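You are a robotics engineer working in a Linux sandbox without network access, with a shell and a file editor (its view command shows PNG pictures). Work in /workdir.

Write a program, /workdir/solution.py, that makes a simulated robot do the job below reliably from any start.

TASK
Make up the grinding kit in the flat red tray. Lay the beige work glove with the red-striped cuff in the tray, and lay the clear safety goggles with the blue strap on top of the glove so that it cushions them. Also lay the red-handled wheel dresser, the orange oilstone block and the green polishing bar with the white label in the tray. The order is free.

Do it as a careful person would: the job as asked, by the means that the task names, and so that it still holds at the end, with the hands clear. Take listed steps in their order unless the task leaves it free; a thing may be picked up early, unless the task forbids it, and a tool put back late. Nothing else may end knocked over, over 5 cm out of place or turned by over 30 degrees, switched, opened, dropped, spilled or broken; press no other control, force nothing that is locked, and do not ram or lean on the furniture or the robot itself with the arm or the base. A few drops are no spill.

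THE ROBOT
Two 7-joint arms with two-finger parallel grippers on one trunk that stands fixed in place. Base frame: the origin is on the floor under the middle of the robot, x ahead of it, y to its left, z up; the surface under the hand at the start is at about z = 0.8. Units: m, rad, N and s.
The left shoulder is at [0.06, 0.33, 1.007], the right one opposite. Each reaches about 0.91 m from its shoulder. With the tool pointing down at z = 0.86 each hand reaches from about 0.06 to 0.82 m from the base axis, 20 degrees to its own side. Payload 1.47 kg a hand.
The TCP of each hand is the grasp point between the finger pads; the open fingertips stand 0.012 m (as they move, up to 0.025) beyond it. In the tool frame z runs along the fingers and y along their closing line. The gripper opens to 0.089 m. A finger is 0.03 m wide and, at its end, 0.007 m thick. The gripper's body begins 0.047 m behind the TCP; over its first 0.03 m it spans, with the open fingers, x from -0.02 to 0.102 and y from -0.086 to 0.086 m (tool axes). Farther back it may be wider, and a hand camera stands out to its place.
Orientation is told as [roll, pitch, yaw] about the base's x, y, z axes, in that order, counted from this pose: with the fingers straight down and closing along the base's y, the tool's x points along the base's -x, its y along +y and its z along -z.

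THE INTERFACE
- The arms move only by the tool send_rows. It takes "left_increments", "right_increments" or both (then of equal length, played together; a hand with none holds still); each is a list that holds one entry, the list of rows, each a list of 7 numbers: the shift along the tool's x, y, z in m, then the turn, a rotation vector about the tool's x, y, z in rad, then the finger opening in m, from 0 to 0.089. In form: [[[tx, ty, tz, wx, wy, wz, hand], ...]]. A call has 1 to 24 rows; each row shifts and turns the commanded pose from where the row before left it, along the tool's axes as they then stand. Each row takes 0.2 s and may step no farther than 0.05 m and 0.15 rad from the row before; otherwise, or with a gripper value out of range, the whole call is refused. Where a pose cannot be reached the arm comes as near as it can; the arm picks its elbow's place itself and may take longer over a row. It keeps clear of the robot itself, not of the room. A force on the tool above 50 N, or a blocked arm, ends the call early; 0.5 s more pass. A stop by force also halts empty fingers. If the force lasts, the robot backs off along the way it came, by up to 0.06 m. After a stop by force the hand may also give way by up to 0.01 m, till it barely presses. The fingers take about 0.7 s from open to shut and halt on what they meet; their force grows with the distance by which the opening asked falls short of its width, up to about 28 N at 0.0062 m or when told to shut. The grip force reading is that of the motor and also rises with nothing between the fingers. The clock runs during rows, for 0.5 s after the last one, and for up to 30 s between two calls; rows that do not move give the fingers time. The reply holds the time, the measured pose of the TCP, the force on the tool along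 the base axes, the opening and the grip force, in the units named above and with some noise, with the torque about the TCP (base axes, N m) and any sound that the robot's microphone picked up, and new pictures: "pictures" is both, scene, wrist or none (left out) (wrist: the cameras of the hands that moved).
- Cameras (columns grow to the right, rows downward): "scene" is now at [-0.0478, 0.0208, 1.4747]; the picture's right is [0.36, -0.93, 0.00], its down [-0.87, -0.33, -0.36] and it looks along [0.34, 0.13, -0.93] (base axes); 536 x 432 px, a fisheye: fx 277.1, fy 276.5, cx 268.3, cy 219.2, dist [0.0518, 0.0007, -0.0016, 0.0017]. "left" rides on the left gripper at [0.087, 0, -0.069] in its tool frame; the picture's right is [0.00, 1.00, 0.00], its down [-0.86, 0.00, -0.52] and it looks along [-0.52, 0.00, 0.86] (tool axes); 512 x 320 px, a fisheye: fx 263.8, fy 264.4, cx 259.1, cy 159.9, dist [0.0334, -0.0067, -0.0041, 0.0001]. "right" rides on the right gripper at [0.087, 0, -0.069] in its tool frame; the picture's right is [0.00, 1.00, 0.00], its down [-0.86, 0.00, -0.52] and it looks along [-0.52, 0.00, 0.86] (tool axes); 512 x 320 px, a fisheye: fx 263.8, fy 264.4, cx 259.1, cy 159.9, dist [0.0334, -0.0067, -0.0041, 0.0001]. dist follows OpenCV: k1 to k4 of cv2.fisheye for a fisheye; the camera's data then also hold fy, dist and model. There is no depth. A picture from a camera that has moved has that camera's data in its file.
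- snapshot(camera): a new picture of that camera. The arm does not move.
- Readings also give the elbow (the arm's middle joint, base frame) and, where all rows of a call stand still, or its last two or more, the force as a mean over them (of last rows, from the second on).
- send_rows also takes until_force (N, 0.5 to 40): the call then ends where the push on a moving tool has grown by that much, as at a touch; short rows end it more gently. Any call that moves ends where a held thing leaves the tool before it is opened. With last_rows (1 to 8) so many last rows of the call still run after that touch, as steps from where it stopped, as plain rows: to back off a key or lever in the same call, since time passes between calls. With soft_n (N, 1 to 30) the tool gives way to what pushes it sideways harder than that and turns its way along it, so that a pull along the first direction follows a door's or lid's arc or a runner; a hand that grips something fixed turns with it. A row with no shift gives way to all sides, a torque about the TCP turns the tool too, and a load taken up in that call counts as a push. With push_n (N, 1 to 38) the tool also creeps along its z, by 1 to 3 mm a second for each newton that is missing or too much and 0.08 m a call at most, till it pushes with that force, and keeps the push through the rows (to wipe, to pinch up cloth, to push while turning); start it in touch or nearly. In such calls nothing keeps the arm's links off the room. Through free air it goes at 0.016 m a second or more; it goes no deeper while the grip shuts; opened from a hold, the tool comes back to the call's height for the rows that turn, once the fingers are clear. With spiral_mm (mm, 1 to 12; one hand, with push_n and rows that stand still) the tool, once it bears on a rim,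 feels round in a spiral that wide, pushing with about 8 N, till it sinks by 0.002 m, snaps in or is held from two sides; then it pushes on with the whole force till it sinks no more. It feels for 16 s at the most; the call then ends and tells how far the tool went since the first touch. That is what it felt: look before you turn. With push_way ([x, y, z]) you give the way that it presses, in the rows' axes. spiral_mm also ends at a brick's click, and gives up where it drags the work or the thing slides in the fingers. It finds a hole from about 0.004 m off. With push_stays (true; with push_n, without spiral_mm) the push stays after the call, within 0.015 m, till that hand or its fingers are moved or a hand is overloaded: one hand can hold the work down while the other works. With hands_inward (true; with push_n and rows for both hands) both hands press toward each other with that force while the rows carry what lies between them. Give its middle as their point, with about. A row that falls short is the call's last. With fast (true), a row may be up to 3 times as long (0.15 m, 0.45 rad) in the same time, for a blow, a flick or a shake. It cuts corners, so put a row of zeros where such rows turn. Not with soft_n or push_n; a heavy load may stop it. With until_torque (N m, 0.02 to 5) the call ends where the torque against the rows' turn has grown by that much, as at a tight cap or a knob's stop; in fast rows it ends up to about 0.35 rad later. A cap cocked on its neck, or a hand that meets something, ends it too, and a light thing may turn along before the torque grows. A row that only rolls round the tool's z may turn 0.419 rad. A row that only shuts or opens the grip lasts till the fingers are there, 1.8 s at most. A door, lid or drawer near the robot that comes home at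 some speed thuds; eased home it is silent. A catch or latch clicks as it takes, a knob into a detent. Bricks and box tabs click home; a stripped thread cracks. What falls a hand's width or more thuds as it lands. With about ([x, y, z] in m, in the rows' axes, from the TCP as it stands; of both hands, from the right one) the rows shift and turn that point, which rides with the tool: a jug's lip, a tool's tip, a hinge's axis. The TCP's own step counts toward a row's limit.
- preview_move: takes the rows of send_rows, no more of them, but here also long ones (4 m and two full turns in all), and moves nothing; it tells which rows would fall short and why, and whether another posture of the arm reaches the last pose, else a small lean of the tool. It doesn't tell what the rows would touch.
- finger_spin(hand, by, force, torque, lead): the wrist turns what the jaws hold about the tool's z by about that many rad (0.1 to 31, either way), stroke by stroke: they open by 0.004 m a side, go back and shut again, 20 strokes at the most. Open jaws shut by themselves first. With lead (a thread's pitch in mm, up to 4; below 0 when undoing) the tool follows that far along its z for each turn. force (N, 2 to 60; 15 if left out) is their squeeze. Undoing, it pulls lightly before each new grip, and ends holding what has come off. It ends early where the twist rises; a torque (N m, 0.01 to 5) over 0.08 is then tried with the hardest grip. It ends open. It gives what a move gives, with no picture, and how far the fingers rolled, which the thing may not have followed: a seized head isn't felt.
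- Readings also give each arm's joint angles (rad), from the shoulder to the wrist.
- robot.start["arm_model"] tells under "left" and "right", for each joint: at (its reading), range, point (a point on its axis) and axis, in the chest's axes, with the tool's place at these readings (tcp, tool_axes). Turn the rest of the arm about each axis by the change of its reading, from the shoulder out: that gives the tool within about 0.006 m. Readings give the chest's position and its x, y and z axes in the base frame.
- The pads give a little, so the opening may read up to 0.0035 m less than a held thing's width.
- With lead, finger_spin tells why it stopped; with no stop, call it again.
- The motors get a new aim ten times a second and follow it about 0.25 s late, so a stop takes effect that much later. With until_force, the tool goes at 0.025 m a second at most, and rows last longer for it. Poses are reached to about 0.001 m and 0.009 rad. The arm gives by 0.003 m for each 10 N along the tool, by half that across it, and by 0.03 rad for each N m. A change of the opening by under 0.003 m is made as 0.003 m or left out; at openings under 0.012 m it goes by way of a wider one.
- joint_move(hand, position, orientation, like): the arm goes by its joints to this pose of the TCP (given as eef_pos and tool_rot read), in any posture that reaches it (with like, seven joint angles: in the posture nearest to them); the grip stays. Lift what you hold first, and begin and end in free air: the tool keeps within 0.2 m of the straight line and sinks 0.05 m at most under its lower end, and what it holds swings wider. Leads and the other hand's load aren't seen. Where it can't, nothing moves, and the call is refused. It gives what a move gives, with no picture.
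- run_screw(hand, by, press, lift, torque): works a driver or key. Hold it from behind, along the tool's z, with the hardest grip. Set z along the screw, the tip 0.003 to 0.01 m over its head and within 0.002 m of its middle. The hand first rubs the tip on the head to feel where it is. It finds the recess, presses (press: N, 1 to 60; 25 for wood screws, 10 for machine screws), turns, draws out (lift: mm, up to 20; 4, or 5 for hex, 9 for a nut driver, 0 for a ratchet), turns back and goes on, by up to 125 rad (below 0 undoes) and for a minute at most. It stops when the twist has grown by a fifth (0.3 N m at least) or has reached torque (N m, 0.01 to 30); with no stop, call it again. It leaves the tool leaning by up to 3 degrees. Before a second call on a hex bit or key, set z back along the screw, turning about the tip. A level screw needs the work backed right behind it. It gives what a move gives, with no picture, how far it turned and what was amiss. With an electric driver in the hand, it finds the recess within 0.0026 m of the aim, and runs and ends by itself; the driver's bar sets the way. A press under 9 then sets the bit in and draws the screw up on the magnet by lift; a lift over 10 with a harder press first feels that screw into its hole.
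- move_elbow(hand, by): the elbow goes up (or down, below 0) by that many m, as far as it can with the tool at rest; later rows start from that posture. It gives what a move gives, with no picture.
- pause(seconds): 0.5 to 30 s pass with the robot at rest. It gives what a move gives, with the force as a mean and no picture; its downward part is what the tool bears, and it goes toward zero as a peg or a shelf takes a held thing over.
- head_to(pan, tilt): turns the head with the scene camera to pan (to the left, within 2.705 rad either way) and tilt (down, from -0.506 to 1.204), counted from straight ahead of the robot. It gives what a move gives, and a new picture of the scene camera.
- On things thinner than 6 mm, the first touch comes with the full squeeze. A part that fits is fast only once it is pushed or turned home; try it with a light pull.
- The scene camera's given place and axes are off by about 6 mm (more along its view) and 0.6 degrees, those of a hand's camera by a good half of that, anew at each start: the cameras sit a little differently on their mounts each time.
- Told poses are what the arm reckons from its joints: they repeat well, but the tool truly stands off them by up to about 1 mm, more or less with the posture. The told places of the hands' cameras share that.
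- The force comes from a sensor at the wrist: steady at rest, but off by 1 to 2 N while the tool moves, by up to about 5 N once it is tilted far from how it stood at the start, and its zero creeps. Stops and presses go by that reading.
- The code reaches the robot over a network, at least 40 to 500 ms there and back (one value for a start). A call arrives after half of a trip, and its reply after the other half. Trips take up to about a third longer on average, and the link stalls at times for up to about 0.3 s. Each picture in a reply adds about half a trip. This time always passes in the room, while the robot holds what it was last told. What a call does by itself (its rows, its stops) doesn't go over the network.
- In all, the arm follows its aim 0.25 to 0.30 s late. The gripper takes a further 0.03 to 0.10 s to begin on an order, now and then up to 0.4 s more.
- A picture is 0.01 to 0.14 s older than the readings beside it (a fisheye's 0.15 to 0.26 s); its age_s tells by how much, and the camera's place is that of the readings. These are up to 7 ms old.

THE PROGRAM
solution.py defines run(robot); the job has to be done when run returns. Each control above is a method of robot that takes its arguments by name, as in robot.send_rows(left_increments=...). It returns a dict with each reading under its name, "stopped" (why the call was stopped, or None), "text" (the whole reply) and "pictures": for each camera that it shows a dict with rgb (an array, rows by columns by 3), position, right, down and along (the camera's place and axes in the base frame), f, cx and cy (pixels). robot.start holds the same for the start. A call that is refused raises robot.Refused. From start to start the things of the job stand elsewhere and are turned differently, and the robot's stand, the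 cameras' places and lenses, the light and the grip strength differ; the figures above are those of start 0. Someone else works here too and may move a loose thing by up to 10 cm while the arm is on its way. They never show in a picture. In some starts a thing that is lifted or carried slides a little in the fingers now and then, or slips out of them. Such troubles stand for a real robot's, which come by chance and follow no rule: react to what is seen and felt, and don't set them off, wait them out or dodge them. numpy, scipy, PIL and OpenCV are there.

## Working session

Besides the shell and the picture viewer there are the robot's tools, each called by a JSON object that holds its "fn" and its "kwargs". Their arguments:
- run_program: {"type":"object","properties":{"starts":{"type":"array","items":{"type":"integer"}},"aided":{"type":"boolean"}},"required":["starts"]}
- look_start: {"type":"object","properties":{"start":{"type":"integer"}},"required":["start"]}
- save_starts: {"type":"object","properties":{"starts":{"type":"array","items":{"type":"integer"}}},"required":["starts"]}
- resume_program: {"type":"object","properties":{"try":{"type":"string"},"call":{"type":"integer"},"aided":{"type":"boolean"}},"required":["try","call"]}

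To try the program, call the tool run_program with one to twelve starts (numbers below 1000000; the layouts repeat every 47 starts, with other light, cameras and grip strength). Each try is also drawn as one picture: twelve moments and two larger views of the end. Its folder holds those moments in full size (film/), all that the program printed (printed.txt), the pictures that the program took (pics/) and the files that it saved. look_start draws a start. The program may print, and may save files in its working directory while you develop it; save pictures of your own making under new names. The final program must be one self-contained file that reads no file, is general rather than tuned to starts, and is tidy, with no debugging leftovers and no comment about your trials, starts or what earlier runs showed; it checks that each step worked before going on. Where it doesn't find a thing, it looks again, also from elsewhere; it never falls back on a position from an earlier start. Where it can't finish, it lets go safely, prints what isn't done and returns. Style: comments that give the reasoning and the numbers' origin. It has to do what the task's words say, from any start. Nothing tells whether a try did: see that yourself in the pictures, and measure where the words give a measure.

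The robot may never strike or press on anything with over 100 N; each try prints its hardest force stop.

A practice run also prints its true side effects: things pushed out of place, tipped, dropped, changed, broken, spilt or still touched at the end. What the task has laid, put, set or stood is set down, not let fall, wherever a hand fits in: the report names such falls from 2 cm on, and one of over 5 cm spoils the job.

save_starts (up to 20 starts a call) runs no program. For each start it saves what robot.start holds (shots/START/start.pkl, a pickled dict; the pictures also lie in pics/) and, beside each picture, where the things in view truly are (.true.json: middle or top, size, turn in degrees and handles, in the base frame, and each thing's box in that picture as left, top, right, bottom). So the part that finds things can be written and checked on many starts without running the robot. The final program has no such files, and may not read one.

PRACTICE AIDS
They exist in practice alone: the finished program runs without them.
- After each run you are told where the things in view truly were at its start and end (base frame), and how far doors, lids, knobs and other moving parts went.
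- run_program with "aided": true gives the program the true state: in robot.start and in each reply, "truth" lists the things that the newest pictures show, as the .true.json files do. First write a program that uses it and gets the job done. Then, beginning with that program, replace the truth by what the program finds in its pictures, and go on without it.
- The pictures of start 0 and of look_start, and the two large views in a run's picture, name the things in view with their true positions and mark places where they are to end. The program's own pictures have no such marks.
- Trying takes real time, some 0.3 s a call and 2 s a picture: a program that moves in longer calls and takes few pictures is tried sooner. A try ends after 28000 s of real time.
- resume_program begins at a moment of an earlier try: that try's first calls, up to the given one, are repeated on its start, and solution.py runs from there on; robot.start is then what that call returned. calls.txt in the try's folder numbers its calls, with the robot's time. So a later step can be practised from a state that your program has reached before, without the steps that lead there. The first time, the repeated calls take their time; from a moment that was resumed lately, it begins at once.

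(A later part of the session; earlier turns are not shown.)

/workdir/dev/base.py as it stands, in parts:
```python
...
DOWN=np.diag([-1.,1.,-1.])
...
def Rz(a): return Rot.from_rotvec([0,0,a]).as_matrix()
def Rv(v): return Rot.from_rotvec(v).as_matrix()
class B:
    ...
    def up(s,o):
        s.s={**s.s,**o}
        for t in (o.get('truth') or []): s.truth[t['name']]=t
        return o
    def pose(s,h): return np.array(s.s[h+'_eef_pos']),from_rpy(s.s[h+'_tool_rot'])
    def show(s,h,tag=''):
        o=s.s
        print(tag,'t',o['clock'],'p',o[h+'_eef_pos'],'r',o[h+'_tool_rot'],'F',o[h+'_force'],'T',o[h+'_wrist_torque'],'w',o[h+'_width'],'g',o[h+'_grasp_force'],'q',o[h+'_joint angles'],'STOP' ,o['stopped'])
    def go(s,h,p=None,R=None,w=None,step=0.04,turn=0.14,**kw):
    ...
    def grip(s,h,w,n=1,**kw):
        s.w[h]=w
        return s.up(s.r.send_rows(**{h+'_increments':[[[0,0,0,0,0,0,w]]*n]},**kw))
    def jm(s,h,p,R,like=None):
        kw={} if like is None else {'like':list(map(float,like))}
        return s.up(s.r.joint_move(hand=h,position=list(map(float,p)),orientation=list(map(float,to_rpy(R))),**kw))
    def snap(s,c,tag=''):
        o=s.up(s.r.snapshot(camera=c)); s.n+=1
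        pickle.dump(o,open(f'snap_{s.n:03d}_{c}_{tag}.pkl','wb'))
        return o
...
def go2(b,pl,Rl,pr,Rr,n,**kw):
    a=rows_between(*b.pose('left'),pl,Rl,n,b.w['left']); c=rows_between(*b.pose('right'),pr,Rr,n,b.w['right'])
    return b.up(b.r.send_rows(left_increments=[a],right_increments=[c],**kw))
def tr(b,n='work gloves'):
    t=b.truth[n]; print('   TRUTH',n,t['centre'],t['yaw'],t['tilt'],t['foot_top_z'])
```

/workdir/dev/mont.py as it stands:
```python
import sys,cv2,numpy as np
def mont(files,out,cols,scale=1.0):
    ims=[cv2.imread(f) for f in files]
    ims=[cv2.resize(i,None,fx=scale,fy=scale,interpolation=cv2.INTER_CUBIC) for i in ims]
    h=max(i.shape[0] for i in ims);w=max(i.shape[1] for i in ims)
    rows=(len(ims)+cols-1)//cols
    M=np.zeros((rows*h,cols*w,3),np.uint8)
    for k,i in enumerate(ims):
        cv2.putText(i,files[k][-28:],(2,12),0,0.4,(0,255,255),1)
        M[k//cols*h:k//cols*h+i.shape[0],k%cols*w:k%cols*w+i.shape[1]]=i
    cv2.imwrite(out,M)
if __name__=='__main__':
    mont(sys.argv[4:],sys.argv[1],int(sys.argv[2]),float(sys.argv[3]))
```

```bash
cd /workdir; d=$(ls -d runs/* | tail -1); grep -v '^right_\|^left_\|^chest\|^head' $d/printed.txt | cut -c1-330; ls $d/pics/*.png
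```

```text
jm t 4.0 p [0.4173, 0.2326, 0.9995] r [-0.002, 0.0, -3.14] F [0.1, 0.3, -0.1] T [-0.04, 0.02, 0.01] w 0.0888 g 0.0 q [0.113, -0.36, 0.134, 2.302, 0.049, 1.197, 0.223] STOP None
touch w=.05 t 7.5 p [0.4171, 0.2331, 0.8492] r [0.002, 0.0, 3.14] F [-0.5, -0.2, 0.8] T [0.05, 0.01, 0.01] w 0.05 g 0.3 q [0.11, -0.14, 0.155, 2.567, 0.035, 0.712, 0.237] STOP stopped in row 5 (left hand): the force on the tool changed by as much as was asked; the commanded pose now lies on the row's line, as far along as the to
push t 9.1 p [0.4174, 0.2329, 0.8489] r [0.0, 0.0, 3.142] F [-4.8, 0.8, 10.5] T [0.08, 0.13, 0.04] w 0.0508 g 1.8 q [0.11, -0.138, 0.155, 2.567, 0.033, 0.71, 0.239] STOP None
pinch t 12.0 p [0.4178, 0.2334, 0.8506] r [0.0, 0.0, -3.14] F [-1.3, 2.4, 8.7] T [0.0, 0.17, -0.01] w 0.0 g 22.2 q [0.11, -0.141, 0.155, 2.564, 0.033, 0.717, 0.239] STOP None
lift t 13.1 p [0.4157, 0.2326, 0.8663] r [0.002, 0.0, -3.14] F [0.0, 0.2, -0.2] T [-0.03, 0.0, 0.01] w 0.0 g 22.6 q [0.113, -0.185, 0.154, 2.553, 0.042, 0.771, 0.236] STOP stopped in row 1 (left hand): the held thing left the tool; the commanded pose is now the measured one
   TRUTH work gloves [0.42, 0.225, 0.813] 174.0 0 [0.8, 0.826]
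touch w=.089 t 19.6 p [0.4169, 0.233, 0.8385] r [0.0, -0.002, -3.14] F [-0.3, 0.2, 0.7] T [-0.01, 0.0, 0.02] w 0.0888 g 0.2 q [0.11, -0.113, 0.157, 2.578, 0.03, 0.677, 0.244] STOP stopped in row 10 (left hand): the force on the tool changed by as much as was asked; the commanded pose now lies on the row's line, as far along as t
push t 21.1 p [0.417, 0.2329, 0.8383] r [0.0, 0.0, -3.14] F [-3.0, 0.6, 6.6] T [0.04, 0.04, 0.04] w 0.0892 g 1.0 q [0.11, -0.112, 0.157, 2.578, 0.028, 0.675, 0.246] STOP None
drag t 23.0 p [0.4664, 0.2329, 0.8385] r [0.0, -0.002, -3.047] F [-2.6, -0.8, 4.9] T [-0.01, 0.02, 0.01] w 0.0888 g 0.9 q [0.089, 0.037, 0.145, 2.409, -0.007, 0.698, 0.335] STOP None
   TRUTH work gloves [0.46, 0.225, 0.813] 177.0 0 [0.8, 0.826]
above corner t 26.7 p [0.5847, 0.2808, 0.8705] r [-0.002, 0.0, -2.409] F [0.0, 0.2, 0.0] T [-0.03, -0.02, 0.0] w 0.0888 g 0.0 q [0.052, 0.297, 0.045, 1.951, -0.017, 0.895, 0.838] STOP None
corner t 29.6 p [0.5828, 0.2797, 0.8211] r [-0.004, -0.002, -2.409] F [0.2, 0.0, 0.2] T [0.0, 0.01, 0.01] w 0.0888 g 0.1 q [0.058, 0.375, 0.042, 1.998, -0.023, 0.771, 0.845] STOP None
shut t 32.0 p [0.5845, 0.28, 0.8255] r [0.0, 0.002, -2.409] F [0.4, 1.3, 3.3] T [-0.08, 0.04, -0.01] w 0.0188 g 7.9 q [0.058, 0.37, 0.04, 1.993, -0.023, 0.778, 0.845] STOP stopped in row 1 (left hand): the held thing left the tool; the commanded pose is now the measured one
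   TRUTH work gloves [0.431, 0.211, 0.813] 174.0 0 [0.8, 0.826]
lift t 34.4 p [0.5845, 0.2803, 0.8445] r [0.0, 0.002, -2.409] F [0.1, 0.3, -0.2] T [-0.04, 0.02, 0.0] w 0.0 g 21.6 q [0.056, 0.337, 0.04, 1.979, -0.019, 0.826, 0.841] STOP None
   TRUTH work gloves [0.428, 0.209, 0.813] 174.0 0 [0.8, 0.826]
   TRUTH work gloves [0.428, 0.209, 0.813] 174.0 0 [0.8, 0.826]
L above t 42.6 p [0.439, 0.3181, 0.9007] r [-0.005, -0.005, -1.67] F [0.1, 0.3, -0.2] T [-0.06, 0.01, 0.0] w 0.0888 g 0.1 q [0.028, -0.209, 0.0, 2.464, 0.005, 0.892, 1.496] STOP None
R above t 45.5 p [0.4164, 0.1001, 0.9491] r [-0.002, 0.349, -1.675] F [-0.3, 0.4, -0.3] T [-0.04, -0.04, -0.01] w 0.0888 g 0.0 q [0.23, 0.159, 0.613, 2.035, 0.182, 0.702, -0.764] STOP None
down t 51.6 p [0.4389, 0.3176, 0.8169] r [-0.002, -0.002, -1.674] F [0.0, 0.5, 0.0] T [-0.07, 0.0, 0.01] w 0.0888 g 0.0 q [0.026, -0.026, 0.005, 2.562, 0.002, 0.606, 1.499] STOP None
down t 51.6 p [0.4163, 0.0998, 0.8199] r [0.0, 0.351, -1.676] F [0.0, 0.1, -0.2] T [0.0, -0.01, 0.01] w 0.0888 g 0.0 q [0.314, 0.408, 0.531, 2.15, 0.049, 0.36, -0.73] STOP None
in t 56.1 p [0.4375, 0.3013, 0.8173] r [0.007, 0.004, -1.674] F [0.1, 0.6, 0.0] T [-0.05, -0.02, -0.01] w 0.0888 g 0.1 q [0.047, -0.033, 0.03, 2.571, -0.003, 0.595, 1.546] STOP stopped in row 11 (right hand): the force on the tool changed by as much as was asked; the commanded pose now lies on the row's line, as far along as the
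in t 56.1 p [0.4184, 0.1164, 0.8201] r [0.0, 0.351, -1.674] F [-0.6, -0.7, 0.3] T [-0.01, 0.0, 0.04] w 0.0888 g 0.1 q [0.36, 0.443, 0.506, 2.096, 0.019, 0.374, -0.691] STOP stopped in row 11 (right hand): the force on the tool changed by as much as was asked; the commanded pose now lies on the row's line, as far along as the too
   TRUTH work gloves [0.432, 0.214, 0.813] 172.0 0 [0.8, 0.826]
clock: 56.1
left joints allow a turn about the tool's z of: [4.538, -1.396]
right joints allow a turn about the tool's z of: [4.363, -3.142]
stopped in row 11 (right hand): the force on the tool changed by as much as was asked; the commanded pose now lies on the row's line, as far along as the tool got
press t 58.2 p [0.4378, 0.301, 0.8175] r [0.007, 0.004, -1.675] F [1.5, 8.5, -0.4] T [-0.01, -0.02, -0.29] w 0.0888 g 0.1 q [0.049, -0.031, 0.03, 2.571, -0.005, 0.595, 1.546] STOP None
press t 58.2 p [0.4185, 0.1168, 0.8199] r [-0.002, 0.347, -1.668] F [-2.2, -7.2, 2.7] T [-0.01, 0.1, 0.36] w 0.0892 g 0.4 q [0.361, 0.447, 0.504, 2.089, 0.016, 0.382, -0.693] STOP None
clock: 58.2
left joints allow a turn about the tool's z of: [4.538, -1.396]
right joints allow a turn about the tool's z of: [4.363, -3.142]
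lift t 60.7 p [0.4362, 0.2917, 0.8525] r [0.009, 0.004, -1.674] F [0.3, 1.5, -0.2] T [-0.03, -0.01, 0.0] w 0.0888 g 0.1 q [0.059, -0.126, 0.044, 2.545, 0.003, 0.714, 1.569] STOP None
lift t 60.7 p [0.4193, 0.1262, 0.8552] r [0.003, 0.351, -1.676] F [-0.2, -0.4, -0.2] T [-0.02, -0.01, 0.02] w 0.0888 g 0.3 q [0.363, 0.387, 0.522, 2.053, 0.031, 0.463, -0.668] STOP None
clock: 60.7
left joints allow a turn about the tool's z of: [4.712, -1.396]
right joints allow a turn about the tool's z of: [4.189, -3.142]
pause t 63.1 p [0.4362, 0.292, 0.8523] r [0.009, 0.003, -1.672] F [0.3, 1.6, -0.2] T [-0.03, -0.05, 0.0] w 0.0888 g 0.0 q [0.059, -0.126, 0.044, 2.545, 0.003, 0.714, 1.569] STOP None
pause t 63.1 p [0.4191, 0.1261, 0.8551] r [0.003, 0.349, -1.676] F [-0.3, -0.4, 0.0] T [-0.03, 0.0, 0.04] w 0.0888 g 0.1 q [0.363, 0.387, 0.522, 2.053, 0.031, 0.463, -0.668] STOP None
   TRUTH work gloves [0.432, 0.206, 0.826] 172.0 23 [0.791, 0.862]
runs/004_start3/pics/000_left.png
runs/004_start3/pics/000_right.png
runs/004_start3/pics/000_scene.png
runs/004_start3/pics/009_left.png
runs/004_start3/pics/016_left.png
runs/004_start3/pics/021_left.png
runs/004_start3/pics/024_left.png
runs/004_start3/pics/026_left.png
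runs/004_start3/pics/031_left.png
runs/004_start3/pics/037_left.png
runs/004_start3/pics/038_right.png
runs/004_start3/pics/039_scene.png
runs/004_start3/pics/045_left.png
runs/004_start3/pics/047_right.png
runs/004_start3/pics/048_scene.png
```

```bash
cd /workdir; python3 dev/mont.py dev/v/a.png 3 1.1 runs/004_start3/pics/{021_left,024_left,037_left,038_right,039_scene,045_left,047_right,048_scene}.png
```

```text
(no output)
```

View /workdir/dev/v/a.png

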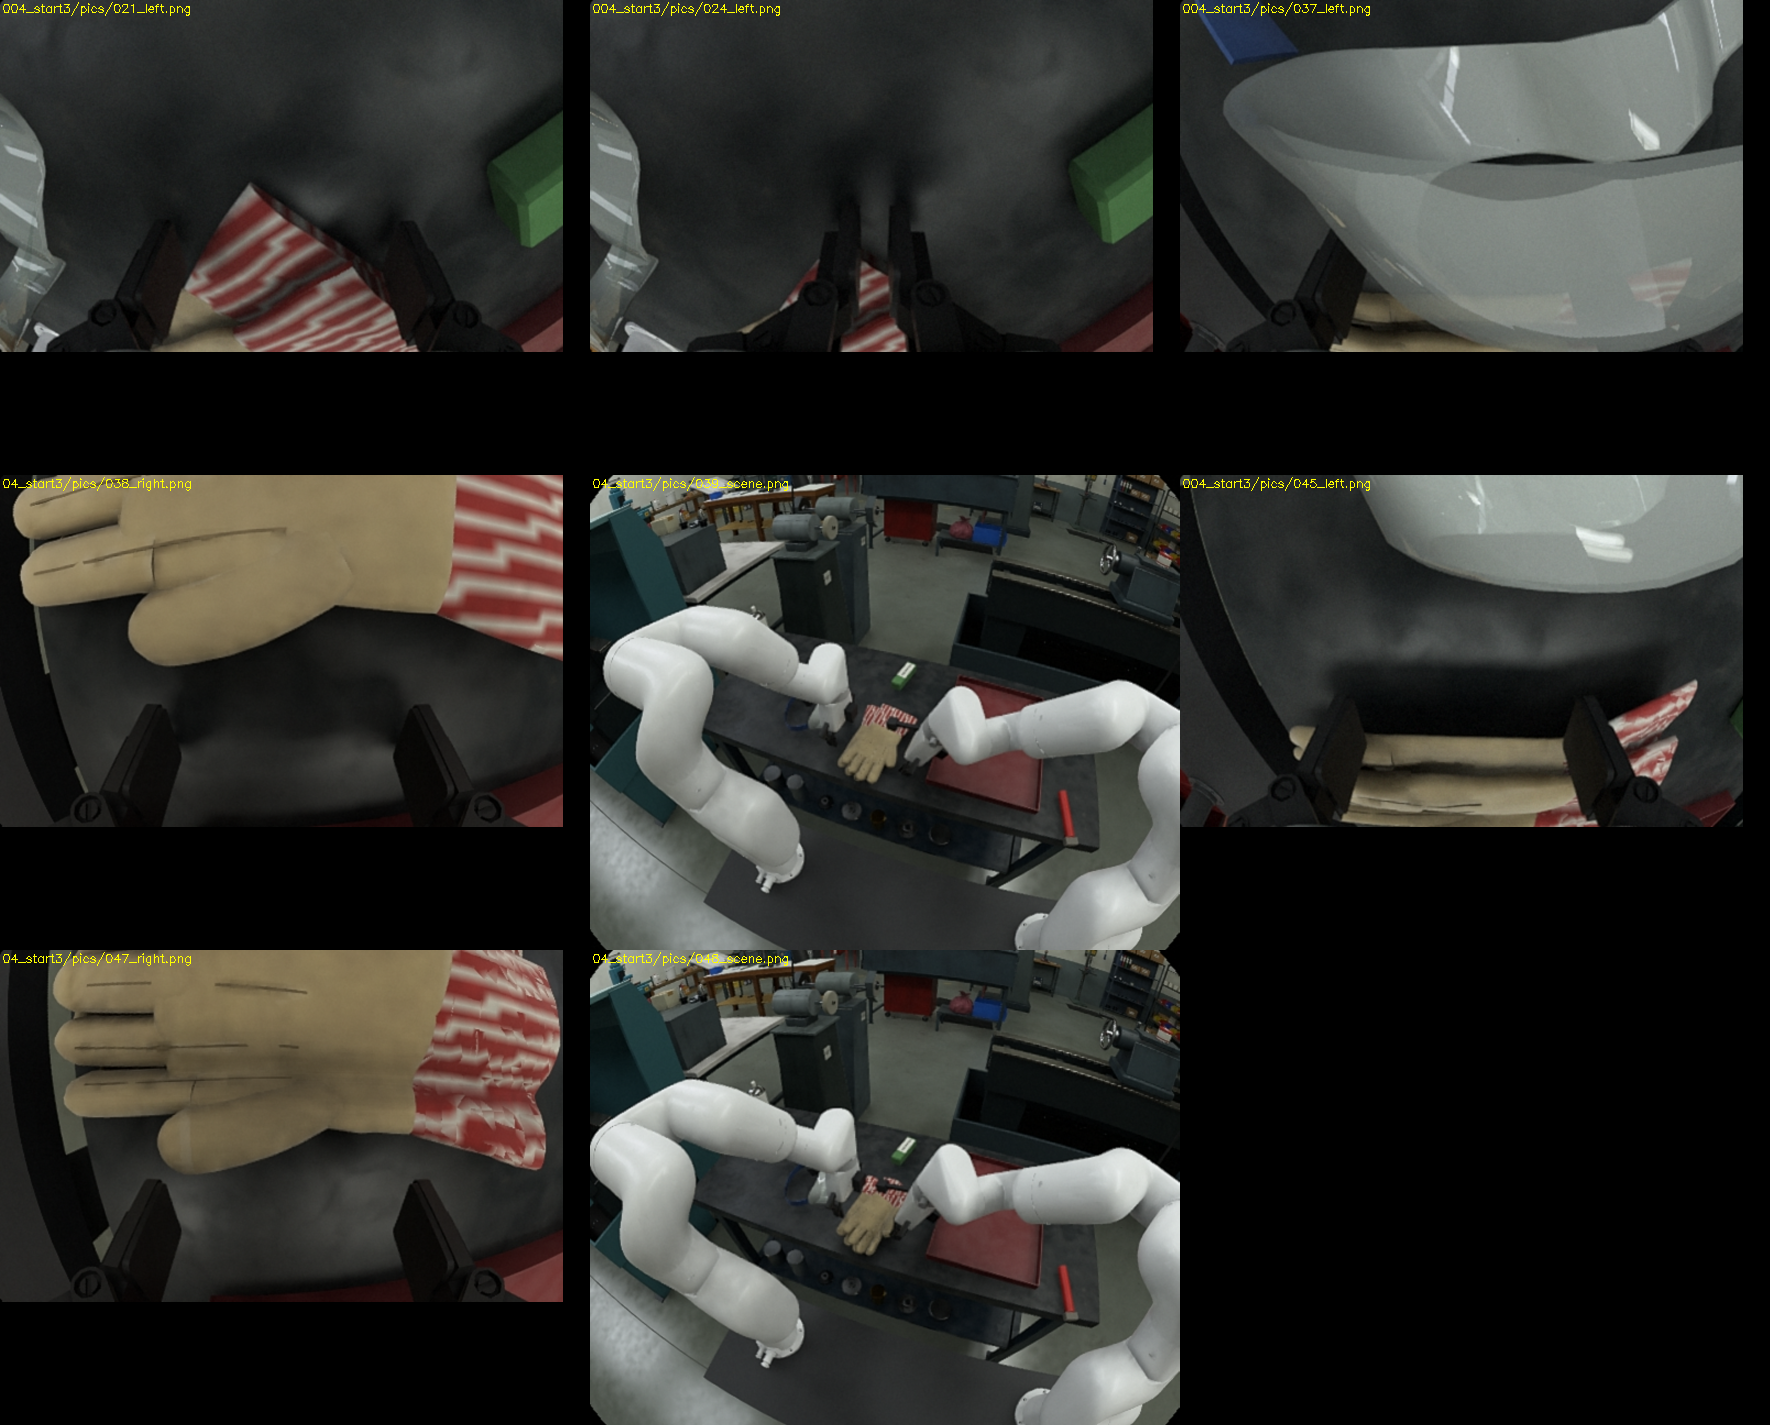

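```bash
cd /workdir; cat > dev/e4.py <<'E'
def run(robot):
    b=B(robot); h='left'
    def frame():
        g=b.truth['work gloves']; c=np.array(g['centre'])*[1,1,0]; yaw=np.radians(g['yaw'])
        return c,yaw,np.array([np.cos(yaw),np.sin(yaw),0]),np.array([-np.sin(yaw),np.cos(yaw),0])
    Z=np.array([0,0,1.])
    c,yaw,ax,ay=frame()
    R=Rz(yaw-np.pi/2)@DOWN
    b.up(robot.head_to(pan=0.3,tilt=0.95))
    b.jm(h,c+Z,R,like=[0,-0.2,0,2,0,1.3,1.5]); b.show(h,'jm')
    for u,f in ((0.0,10),(-0.06,18)):
        c,yaw,ax,ay=frame(); c=c+u*ax
        b.go(h,c+0.86*Z,R,w=0.089); b.grip(h,0.089,3)
        b.go(h,c+0.83*Z,R,step=0.004,until_force=3); b.show(h,'touch')
        b.grip(h,0.089,3,push_n=f); b.show(h,'push')
        b.grip(h,0.0,6,push_n=f); b.show(h,'pinch'); b.snap(h); tr(b)
        b.go(h,c+0.88*Z,R,step=0.01); b.show(h,'lift'); b.snap(h); tr(b)
        if b.s['left_width']>0.005:
            b.go(h,c+1.0*Z,R,step=0.01); b.show(h,'lift'); b.snap(h); b.snap('scene'); b.snap('right'); tr(b)
            return
    # two hands
    c,yaw,ax,ay=frame(); c=c-0.005*ax
    if ay[1]<0: ay=-ay
    a=np.arctan2(ay[1],ay[0])
    Rl=Rz(a+np.pi)@DOWN   # camera outward
    Rr=Rv(np.cross(-Z,ay)*0.35)@Rz(a+np.pi)@DOWN  # camera inward, leaning
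    b.go(h,c+0.11*ay+0.9*Z,Rl,w=0.02); b.show(h,'L above')
    b.grip('right',0.02)
    b.jm('right',c-0.11*ay+0.95*Z,Rr,like=[1,0.5,0,1.6,0,1,0]); b.show('right','R above')
    o=go2(b,c+0.11*ay+0.828*Z,Rl,c-0.105*ay+0.830*Z,Rr,20,until_force=5); b.show(h,'down'); b.show('right','down'); b.snap('left'); b.snap('right')
    pl,_=b.pose('left'); pr,_=b.pose('right')
    o=go2(b,pl-0.03*ay,Rl,pr+0.03*ay,Rr,15,until_force=4); b.show(h,'in'); b.show('right','in'); tr(b)
    pl,Rl=b.pose('left'); pr,Rr=b.pose('right')
    o=go2(b,pl,Rl,pr,Rr,8,push_n=14,hands_inward=True); b.show(h,'press'); b.show('right','press')
    for k in range(4):
        pl,Rl=b.pose('left'); pr,Rr=b.pose('right')
        o=go2(b,pl+0.03*Z,Rl,pr+0.03*Z,Rr,6,push_n=14,hands_inward=True); b.show(h,'lift'); b.show('right','lift')
        b.snap('right'); b.snap('scene'); tr(b)
    b.up(robot.pause(seconds=1.5)); b.show(h,'pause'); b.show('right','pause'); b.snap('left')
    for k in range(2):
        pl,Rl=b.pose('left'); pr,Rr=b.pose('right')
        o=go2(b,pl-0.058*Z,Rl,pr-0.058*Z,Rr,10,push_n=14,hands_inward=True); b.show(h,'lower'); b.show('right','lower')
        b.snap('right'); b.snap('scene'); tr(b)
E
cat dev/base.py dev/e4.py > solution.py
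```

```text
(no output)
```

{"fn": "run_program", "kwargs": {"starts": [7], "aided": true}}

```text
start 7: the program ran to its end; ended at 68 s after 46 calls; force stops 1, the hardest at 50 N; side effects: work gloves is still touched; picture: runs/005_start7/film.png
truly, at the start (base frame, m): work gloves middle [0.513, 0.222, 0.813], turned -16.0 degrees; tray top [0.622, -0.083, 0.802], turned -176.0 degrees; safety goggles middle [0.711, 0.463, 0.837], turned -42.0 degrees; wheel dresser middle [0.644, -0.412, 0.812], turned 27.0 degrees; oilstone middle [0.805, -0.403, 0.81], turned -117.0 degrees; polishing bar middle [0.878, 0.152, 0.815], turned -132.0 degrees; red tray middle [0.622, -0.083, 0.812], turned -176.0 degrees
truly, at the end (base frame, m): work gloves middle [0.536, 0.219, 0.813], turned -18.0 degrees; tray top [0.622, -0.083, 0.802], turned -176.0 degrees; safety goggles middle [0.711, 0.463, 0.837], turned -42.0 degrees; wheel dresser middle [0.644, -0.412, 0.812], turned 27.0 degrees; oilstone middle [0.805, -0.403, 0.81], turned -117.0 degrees; polishing bar middle [0.878, 0.152, 0.815], turned -132.0 degrees; red tray middle [0.622, -0.083, 0.812], turned -176.0 degrees
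, 0.8886] r [0.0, -0.033, -1.845] F [3.7, 9.1, -0.4] T [-0.99, 0.4, -0.03] w 0.0201 g 0.0 q [0.178, 0.164, -0.087, 2.077, 0.059, 0.909, 1.353] STOP None
lift t 50.9 p [0.5166, 0.1616, 0.8885] r [0.003, 0.375, -1.85] F [-3.5, -8.6, 0.2] T [1.04, -0.42, 0.15] w 0.0201 g 0.1 q [0.515, 0.562, 0.321, 1.655, 0.024, 0.62, -0.546] STOP None
   TRUTH work gloves [0.529, 0.205, 0.844] -18.0 62 [0.798, 0.89]
lift t 53.8 p [0.5467, 0.2761, 0.9194] r [-0.002, -0.054, -1.841] F [5.7, 12.8, -0.3] T [-1.53, 0.7, -0.04] w 0.0201 g 0.2 q [0.176, 0.124, -0.091, 2.032, 0.075, 0.998, 1.346] STOP None
lift t 53.8 p [0.5177, 0.1641, 0.9193] r [0.009, 0.393, -1.847] F [-5.7, -12.7, 0.3] T [1.54, -0.67, 0.27] w 0.0201 g 0.1 q [0.508, 0.524, 0.332, 1.628, 0.037, 0.667, -0.55] STOP None
   TRUTH work gloves [0.536, 0.219, 0.813] -18.0 0 [0.8, 0.826]
lift t 56.7 p [0.5468, 0.2759, 0.9491] r [0.0, -0.056, -1.841] F [5.2, 13.9, 0.0] T [-1.68, 0.64, -0.07] w 0.0201 g 0.0 q [0.178, 0.093, -0.094, 1.983, 0.072, 1.079, 1.351] STOP None
lift t 56.7 p [0.5176, 0.1645, 0.949] r [0.007, 0.393, -1.848] F [-5.5, -13.7, -0.1] T [1.65, -0.65, 0.26] w 0.0201 g 0.1 q [0.506, 0.49, 0.335, 1.59, 0.044, 0.737, -0.543] STOP None
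   TRUTH work gloves [0.536, 0.219, 0.813] -18.0 0 [0.8, 0.826]
pause t 59.9 p [0.5469, 0.276, 0.9494] r [-0.002, -0.054, -1.842] F [5.0, 13.5, -0.2] T [-1.62, 0.61, -0.05] w 0.0201 g 0.1 q [0.178, 0.093, -0.094, 1.983, 0.07, 1.08, 1.353] STOP None
pause t 59.9 p [0.5185, 0.1643, 0.9492] r [0.012, 0.394, -1.845] F [-5.4, -13.3, 0.0] T [1.6, -0.65, 0.24] w 0.0197 g 0.1 q [0.506, 0.49, 0.335, 1.592, 0.04, 0.733, -0.545] STOP None
lower t 63.2 p [0.5468, 0.2765, 0.8911] r [0.002, -0.051, -1.843] F [4.5, 12.9, -0.7] T [-1.52, 0.51, -0.07] w 0.0201 g 0.0 q [0.173, 0.159, -0.086, 2.075, 0.08, 0.918, 1.339] STOP None
lower t 63.2 p [0.5174, 0.1644, 0.8908] r [0.009, 0.393, -1.848] F [-4.9, -12.5, 0.7] T [1.54, -0.58, 0.19] w 0.0197 g 0.1 q [0.508, 0.56, 0.332, 1.66, 0.024, 0.6, -0.55] STOP None
   TRUTH work gloves [0.536, 0.219, 0.813] -18.0 0 [0.8, 0.826]
lower t 66.8 p [0.5488, 0.2754, 0.8517] r [0.012, -0.052, -1.846] F [-6.3, 12.6, 28.7] T [-1.57, 0.84, -0.07] w 0.0211 g 3.8 q [0.159, 0.229, -0.07, 2.115, 0.099, 0.801, 1.316] STOP None
lower t 66.8 p [0.5182, 0.1644, 0.8556] r [0.007, 0.391, -1.847] F [-12.9, -22.6, 30.1] T [0.87, 0.22, 0.19] w 0.0211 g 4.3 q [0.508, 0.625, 0.33, 1.67, 0.009, 0.534, -0.553] STOP None
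   TRUTH work gloves [0.536, 0.219, 0.813] -18.0 0 [0.8, 0.826]
```

```bash
cd /workdir; d=$(ls -d runs/* | tail -1); grep -v '^right_\|^left_\|^chest\|^head' $d/printed.txt | cut -c1-330; python3 dev/mont.py dev/v/a.png 4 0.95 $(ls $d/pics/*.png | tail -n +5)
```

```text
jm t 6.8 p [0.5133, 0.2221, 0.9995] r [0.002, 0.006, -1.848] F [0.1, 0.0, -0.2] T [0.0, 0.01, 0.0] w 0.0887 g 0.0 q [0.264, -0.033, -0.026, 1.984, -0.007, 1.189, 1.532] STOP None
touch t 12.3 p [0.5128, 0.2215, 0.8384] r [-0.002, -0.004, -1.85] F [-0.7, 0.1, 0.8] T [0.01, -0.03, 0.01] w 0.0887 g 0.0 q [0.255, 0.175, -0.023, 2.231, 0.01, 0.74, 1.518] STOP stopped in row 8 (left hand): the force on the tool changed by as much as was asked; the commanded pose now lies on the row's line, as far along as the 
push t 13.7 p [0.5143, 0.2213, 0.8377] r [-0.004, -0.002, -1.85] F [-2.2, -0.2, 10.4] T [0.13, 0.22, 0.03] w 0.0898 g 1.4 q [0.257, 0.182, -0.023, 2.222, 0.009, 0.742, 1.52] STOP None
pinch t 15.9 p [0.5147, 0.2217, 0.8507] r [0.0, 0.0, -1.85] F [0.0, 0.1, 0.0] T [-0.01, -0.01, 0.01] w 0.0 g 22.4 q [0.257, 0.154, -0.023, 2.215, 0.005, 0.773, 1.522] STOP stopped in row 1 (left hand): the held thing left the tool; the commanded pose is now the measured one
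   TRUTH work gloves [0.526, 0.219, 0.813] -16.0 0 [0.8, 0.826]
lift t 17.8 p [0.5134, 0.2218, 0.8804] r [0.002, 0.0, -1.85] F [0.0, -0.1, 0.1] T [0.02, 0.01, 0.01] w 0.0 g 22.3 q [0.257, 0.098, -0.023, 2.19, 0.003, 0.853, 1.525] STOP None
   TRUTH work gloves [0.526, 0.219, 0.813] -16.0 0 [0.8, 0.826]
touch t 23.1 p [0.4679, 0.2355, 0.8383] r [0.0, 0.0, -1.85] F [0.2, 0.1, 0.7] T [0.01, 0.08, 0.0] w 0.0887 g 0.3 q [0.251, 0.037, -0.024, 2.407, 0.002, 0.696, 1.518] STOP stopped in row 8 (left hand): the force on the tool changed by as much as was asked; the commanded pose now lies on the row's line, as far along as the tool go
push t 24.6 p [0.4684, 0.2354, 0.838] r [0.0, 0.0, -1.85] F [-8.3, 2.4, 18.9] T [0.05, 0.31, -0.01] w 0.0891 g 1.3 q [0.251, 0.042, -0.023, 2.403, 0.002, 0.696, 1.518] STOP None
pinch t 26.6 p [0.473, 0.2346, 0.8509] r [-0.005, 0.0, -1.85] F [-2.2, 1.4, 5.3] T [-0.01, 0.05, -0.03] w 0.0286 g 0.0 q [0.25, 0.028, -0.023, 2.374, 0.0, 0.745, 1.518] STOP stopped in row 4 (left hand): the force on the tool passed its limit at 50 N (the readings are from after the stop); the commanded pose is now the measured 
   TRUTH work gloves [0.532, 0.217, 0.813] -16.0 0 [0.8, 0.826]
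lift t 28.2 p [0.4686, 0.235, 0.8721] r [0.002, 0.002, -1.85] F [0.0, 0.0, 0.1] T [-0.01, 0.02, 0.01] w 0.0 g 21.1 q [0.25, -0.031, -0.021, 2.374, -0.003, 0.798, 1.522] STOP stopped in row 3 (left hand): the held thing left the tool; the commanded pose is now the measured one
   TRUTH work gloves [0.535, 0.216, 0.813] -16.0 0 [0.8, 0.826]
L above t 30.4 p [0.5604, 0.3236, 0.8995] r [0.0, 0.0, -1.85] F [-0.1, 0.2, -0.2] T [-0.02, -0.02, 0.0] w 0.0201 g 0.1 q [0.127, 0.175, -0.12, 2.03, 0.026, 0.939, 1.285] STOP None
R above t 35.3 p [0.5003, 0.1123, 0.95] r [-0.002, 0.349, -1.848] F [-0.1, -0.1, 0.2] T [0.01, 0.0, -0.01] w 0.0197 g 0.0 q [0.422, 0.347, 0.358, 1.773, 0.093, 0.745, -0.611] STOP None
down t 40.9 p [0.5601, 0.3231, 0.8274] r [0.0, 0.002, -1.85] F [0.2, 0.2, 0.1] T [-0.02, 0.03, 0.01] w 0.0201 g 0.0 q [0.124, 0.293, -0.113, 2.103, 0.047, 0.749, 1.272] STOP None
down t 40.9 p [0.5011, 0.1144, 0.8298] r [-0.002, 0.349, -1.855] F [-0.1, 0.0, 0.0] T [0.01, -0.02, -0.01] w 0.0197 g 0.1 q [0.452, 0.536, 0.33, 1.873, 0.049, 0.463, -0.613] STOP None
in t 43.5 p [0.5583, 0.3174, 0.8277] r [0.0, 0.002, -1.85] F [0.1, 0.2, 0.0] T [-0.02, 0.02, 0.01] w 0.0201 g 0.0 q [0.133, 0.288, -0.11, 2.11, 0.045, 0.745, 1.285] STOP stopped in row 5 (right hand): the force on the tool changed by as much as was asked; the commanded pose now lies on the row's line, as far along as the tool go
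in t 43.5 p [0.5024, 0.1207, 0.8295] r [-0.002, 0.349, -1.855] F [-0.1, 0.1, -0.1] T [-0.01, -0.01, -0.01] w 0.0197 g 0.0 q [0.466, 0.552, 0.323, 1.848, 0.04, 0.469, -0.6] STOP stopped in row 5 (right hand): the force on the tool changed by as much as was asked; the commanded pose now lies on the row's line, as far along as the 
   TRUTH work gloves [0.535, 0.216, 0.813] -16.0 0 [0.8, 0.826]
press t 45.9 p [0.5572, 0.3115, 0.8298] r [0.003, 0.005, -1.831] F [5.2, 12.1, -0.2] T [0.19, -0.05, 0.23] w 0.0204 g 0.9 q [0.147, 0.279, -0.112, 2.115, 0.04, 0.744, 1.319] STOP None
press t 45.9 p [0.5061, 0.1299, 0.8298] r [-0.007, 0.336, -1.852] F [-6.6, -13.8, 5.6] T [-0.11, 0.18, 0.26] w 0.0204 g 2.0 q [0.487, 0.581, 0.312, 1.791, 0.026, 0.51, -0.586] STOP None
lift t 48.0 p [0.552, 0.2948, 0.8583] r [0.0, -0.005, -1.852] F [0.7, 1.2, 0.1] T [0.01, 0.01, 0.02] w 0.0201 g 0.3 q [0.164, 0.218, -0.098, 2.103, 0.037, 0.822, 1.333] STOP None
lift t 48.0 p [0.5089, 0.1421, 0.8603] r [0.0, 0.349, -1.854] F [-0.8, -1.5, 1.0] T [-0.02, 0.0, 0.02] w 0.0201 g 0.1 q [0.499, 0.555, 0.316, 1.74, 0.024, 0.569, -0.562] STOP None
   TRUTH work gloves [0.532, 0.21, 0.832] -17.0 56 [0.791, 0.873]
lift t 50.9 p [0.5476, 0.2778, 0.8886] r [0.0, -0.033, -1.845] F [3.7, 9.1, -0.4] T [-0.99, 0.4, -0.03] w 0.0201 g 0.0 q [0.178, 0.164, -0.087, 2.077, 0.059, 0.909, 1.353] STOP None
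lift t 50.9 p [0.5166, 0.1616, 0.8885] r [0.003, 0.375, -1.85] F [-3.5, -8.6, 0.2] T [1.04, -0.42, 0.15] w 0.0201 g 0.1 q [0.515, 0.562, 0.321, 1.655, 0.024, 0.62, -0.546] STOP None
   TRUTH work gloves [0.529, 0.205, 0.844] -18.0 62 [0.798, 0.89]
lift t 53.8 p [0.5467, 0.2761, 0.9194] r [-0.002, -0.054, -1.841] F [5.7, 12.8, -0.3] T [-1.53, 0.7, -0.04] w 0.0201 g 0.2 q [0.176, 0.124, -0.091, 2.032, 0.075, 0.998, 1.346] STOP None
lift t 53.8 p [0.5177, 0.1641, 0.9193] r [0.009, 0.393, -1.847] F [-5.7, -12.7, 0.3] T [1.54, -0.67, 0.27] w 0.0201 g 0.1 q [0.508, 0.524, 0.332, 1.628, 0.037, 0.667, -0.55] STOP None
   TRUTH work gloves [0.536, 0.219, 0.813] -18.0 0 [0.8, 0.826]
lift t 56.7 p [0.5468, 0.2759, 0.9491] r [0.0, -0.056, -1.841] F [5.2, 13.9, 0.0] T [-1.68, 0.64, -0.07] w 0.0201 g 0.0 q [0.178, 0.093, -0.094, 1.983, 0.072, 1.079, 1.351] STOP None
lift t 56.7 p [0.5176, 0.1645, 0.949] r [0.007, 0.393, -1.848] F [-5.5, -13.7, -0.1] T [1.65, -0.65, 0.26] w 0.0201 g 0.1 q [0.506, 0.49, 0.335, 1.59, 0.044, 0.737, -0.543] STOP None
   TRUTH work gloves [0.536, 0.219, 0.813] -18.0 0 [0.8, 0.826]
pause t 59.9 p [0.5469, 0.276, 0.9494] r [-0.002, -0.054, -1.842] F [5.0, 13.5, -0.2] T [-1.62, 0.61, -0.05] w 0.0201 g 0.1 q [0.178, 0.093, -0.094, 1.983, 0.07, 1.08, 1.353] STOP None
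pause t 59.9 p [0.5185, 0.1643, 0.9492] r [0.012, 0.394, -1.845] F [-5.4, -13.3, 0.0] T [1.6, -0.65, 0.24] w 0.0197 g 0.1 q [0.506, 0.49, 0.335, 1.592, 0.04, 0.733, -0.545] STOP None
lower t 63.2 p [0.5468, 0.2765, 0.8911] r [0.002, -0.051, -1.843] F [4.5, 12.9, -0.7] T [-1.52, 0.51, -0.07] w 0.0201 g 0.0 q [0.173, 0.159, -0.086, 2.075, 0.08, 0.918, 1.339] STOP None
lower t 63.2 p [0.5174, 0.1644, 0.8908] r [0.009, 0.393, -1.848] F [-4.9, -12.5, 0.7] T [1.54, -0.58, 0.19] w 0.0197 g 0.1 q [0.508, 0.56, 0.332, 1.66, 0.024, 0.6, -0.55] STOP None
   TRUTH work gloves [0.536, 0.219, 0.813] -18.0 0 [0.8, 0.826]
lower t 66.8 p [0.5488, 0.2754, 0.8517] r [0.012, -0.052, -1.846] F [-6.3, 12.6, 28.7] T [-1.57, 0.84, -0.07] w 0.0211 g 3.8 q [0.159, 0.229, -0.07, 2.115, 0.099, 0.801, 1.316] STOP None
lower t 66.8 p [0.5182, 0.1644, 0.8556] r [0.007, 0.391, -1.847] F [-12.9, -22.6, 30.1] T [0.87, 0.22, 0.19] w 0.0211 g 4.3 q [0.508, 0.625, 0.33, 1.67, 0.009, 0.534, -0.553] STOP None
   TRUTH work gloves [0.536, 0.219, 0.813] -18.0 0 [0.8, 0.826]
```

View /workdir/dev/v/a.png

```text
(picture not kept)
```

```bash
cd /workdir; python3 dev/mont.py dev/v/a.png 2 1.8 runs/005_start7/pics/{031_right,036_right,039_right,042_right}.png runs/004_start3/pics/{045_left,047_right}.png; python3 - <<'E'
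import cv2,numpy as np
ims=[cv2.resize(cv2.imread(f'runs/005_start7/pics/{n}_scene.png')[150:260,170:310],None,fx=5,fy=5,interpolation=cv2.INTER_CUBIC) for n in ('037','040')]
cv2.imwrite('dev/v/b.png',np.hstack(ims))
E
```

```text
(no output)
```

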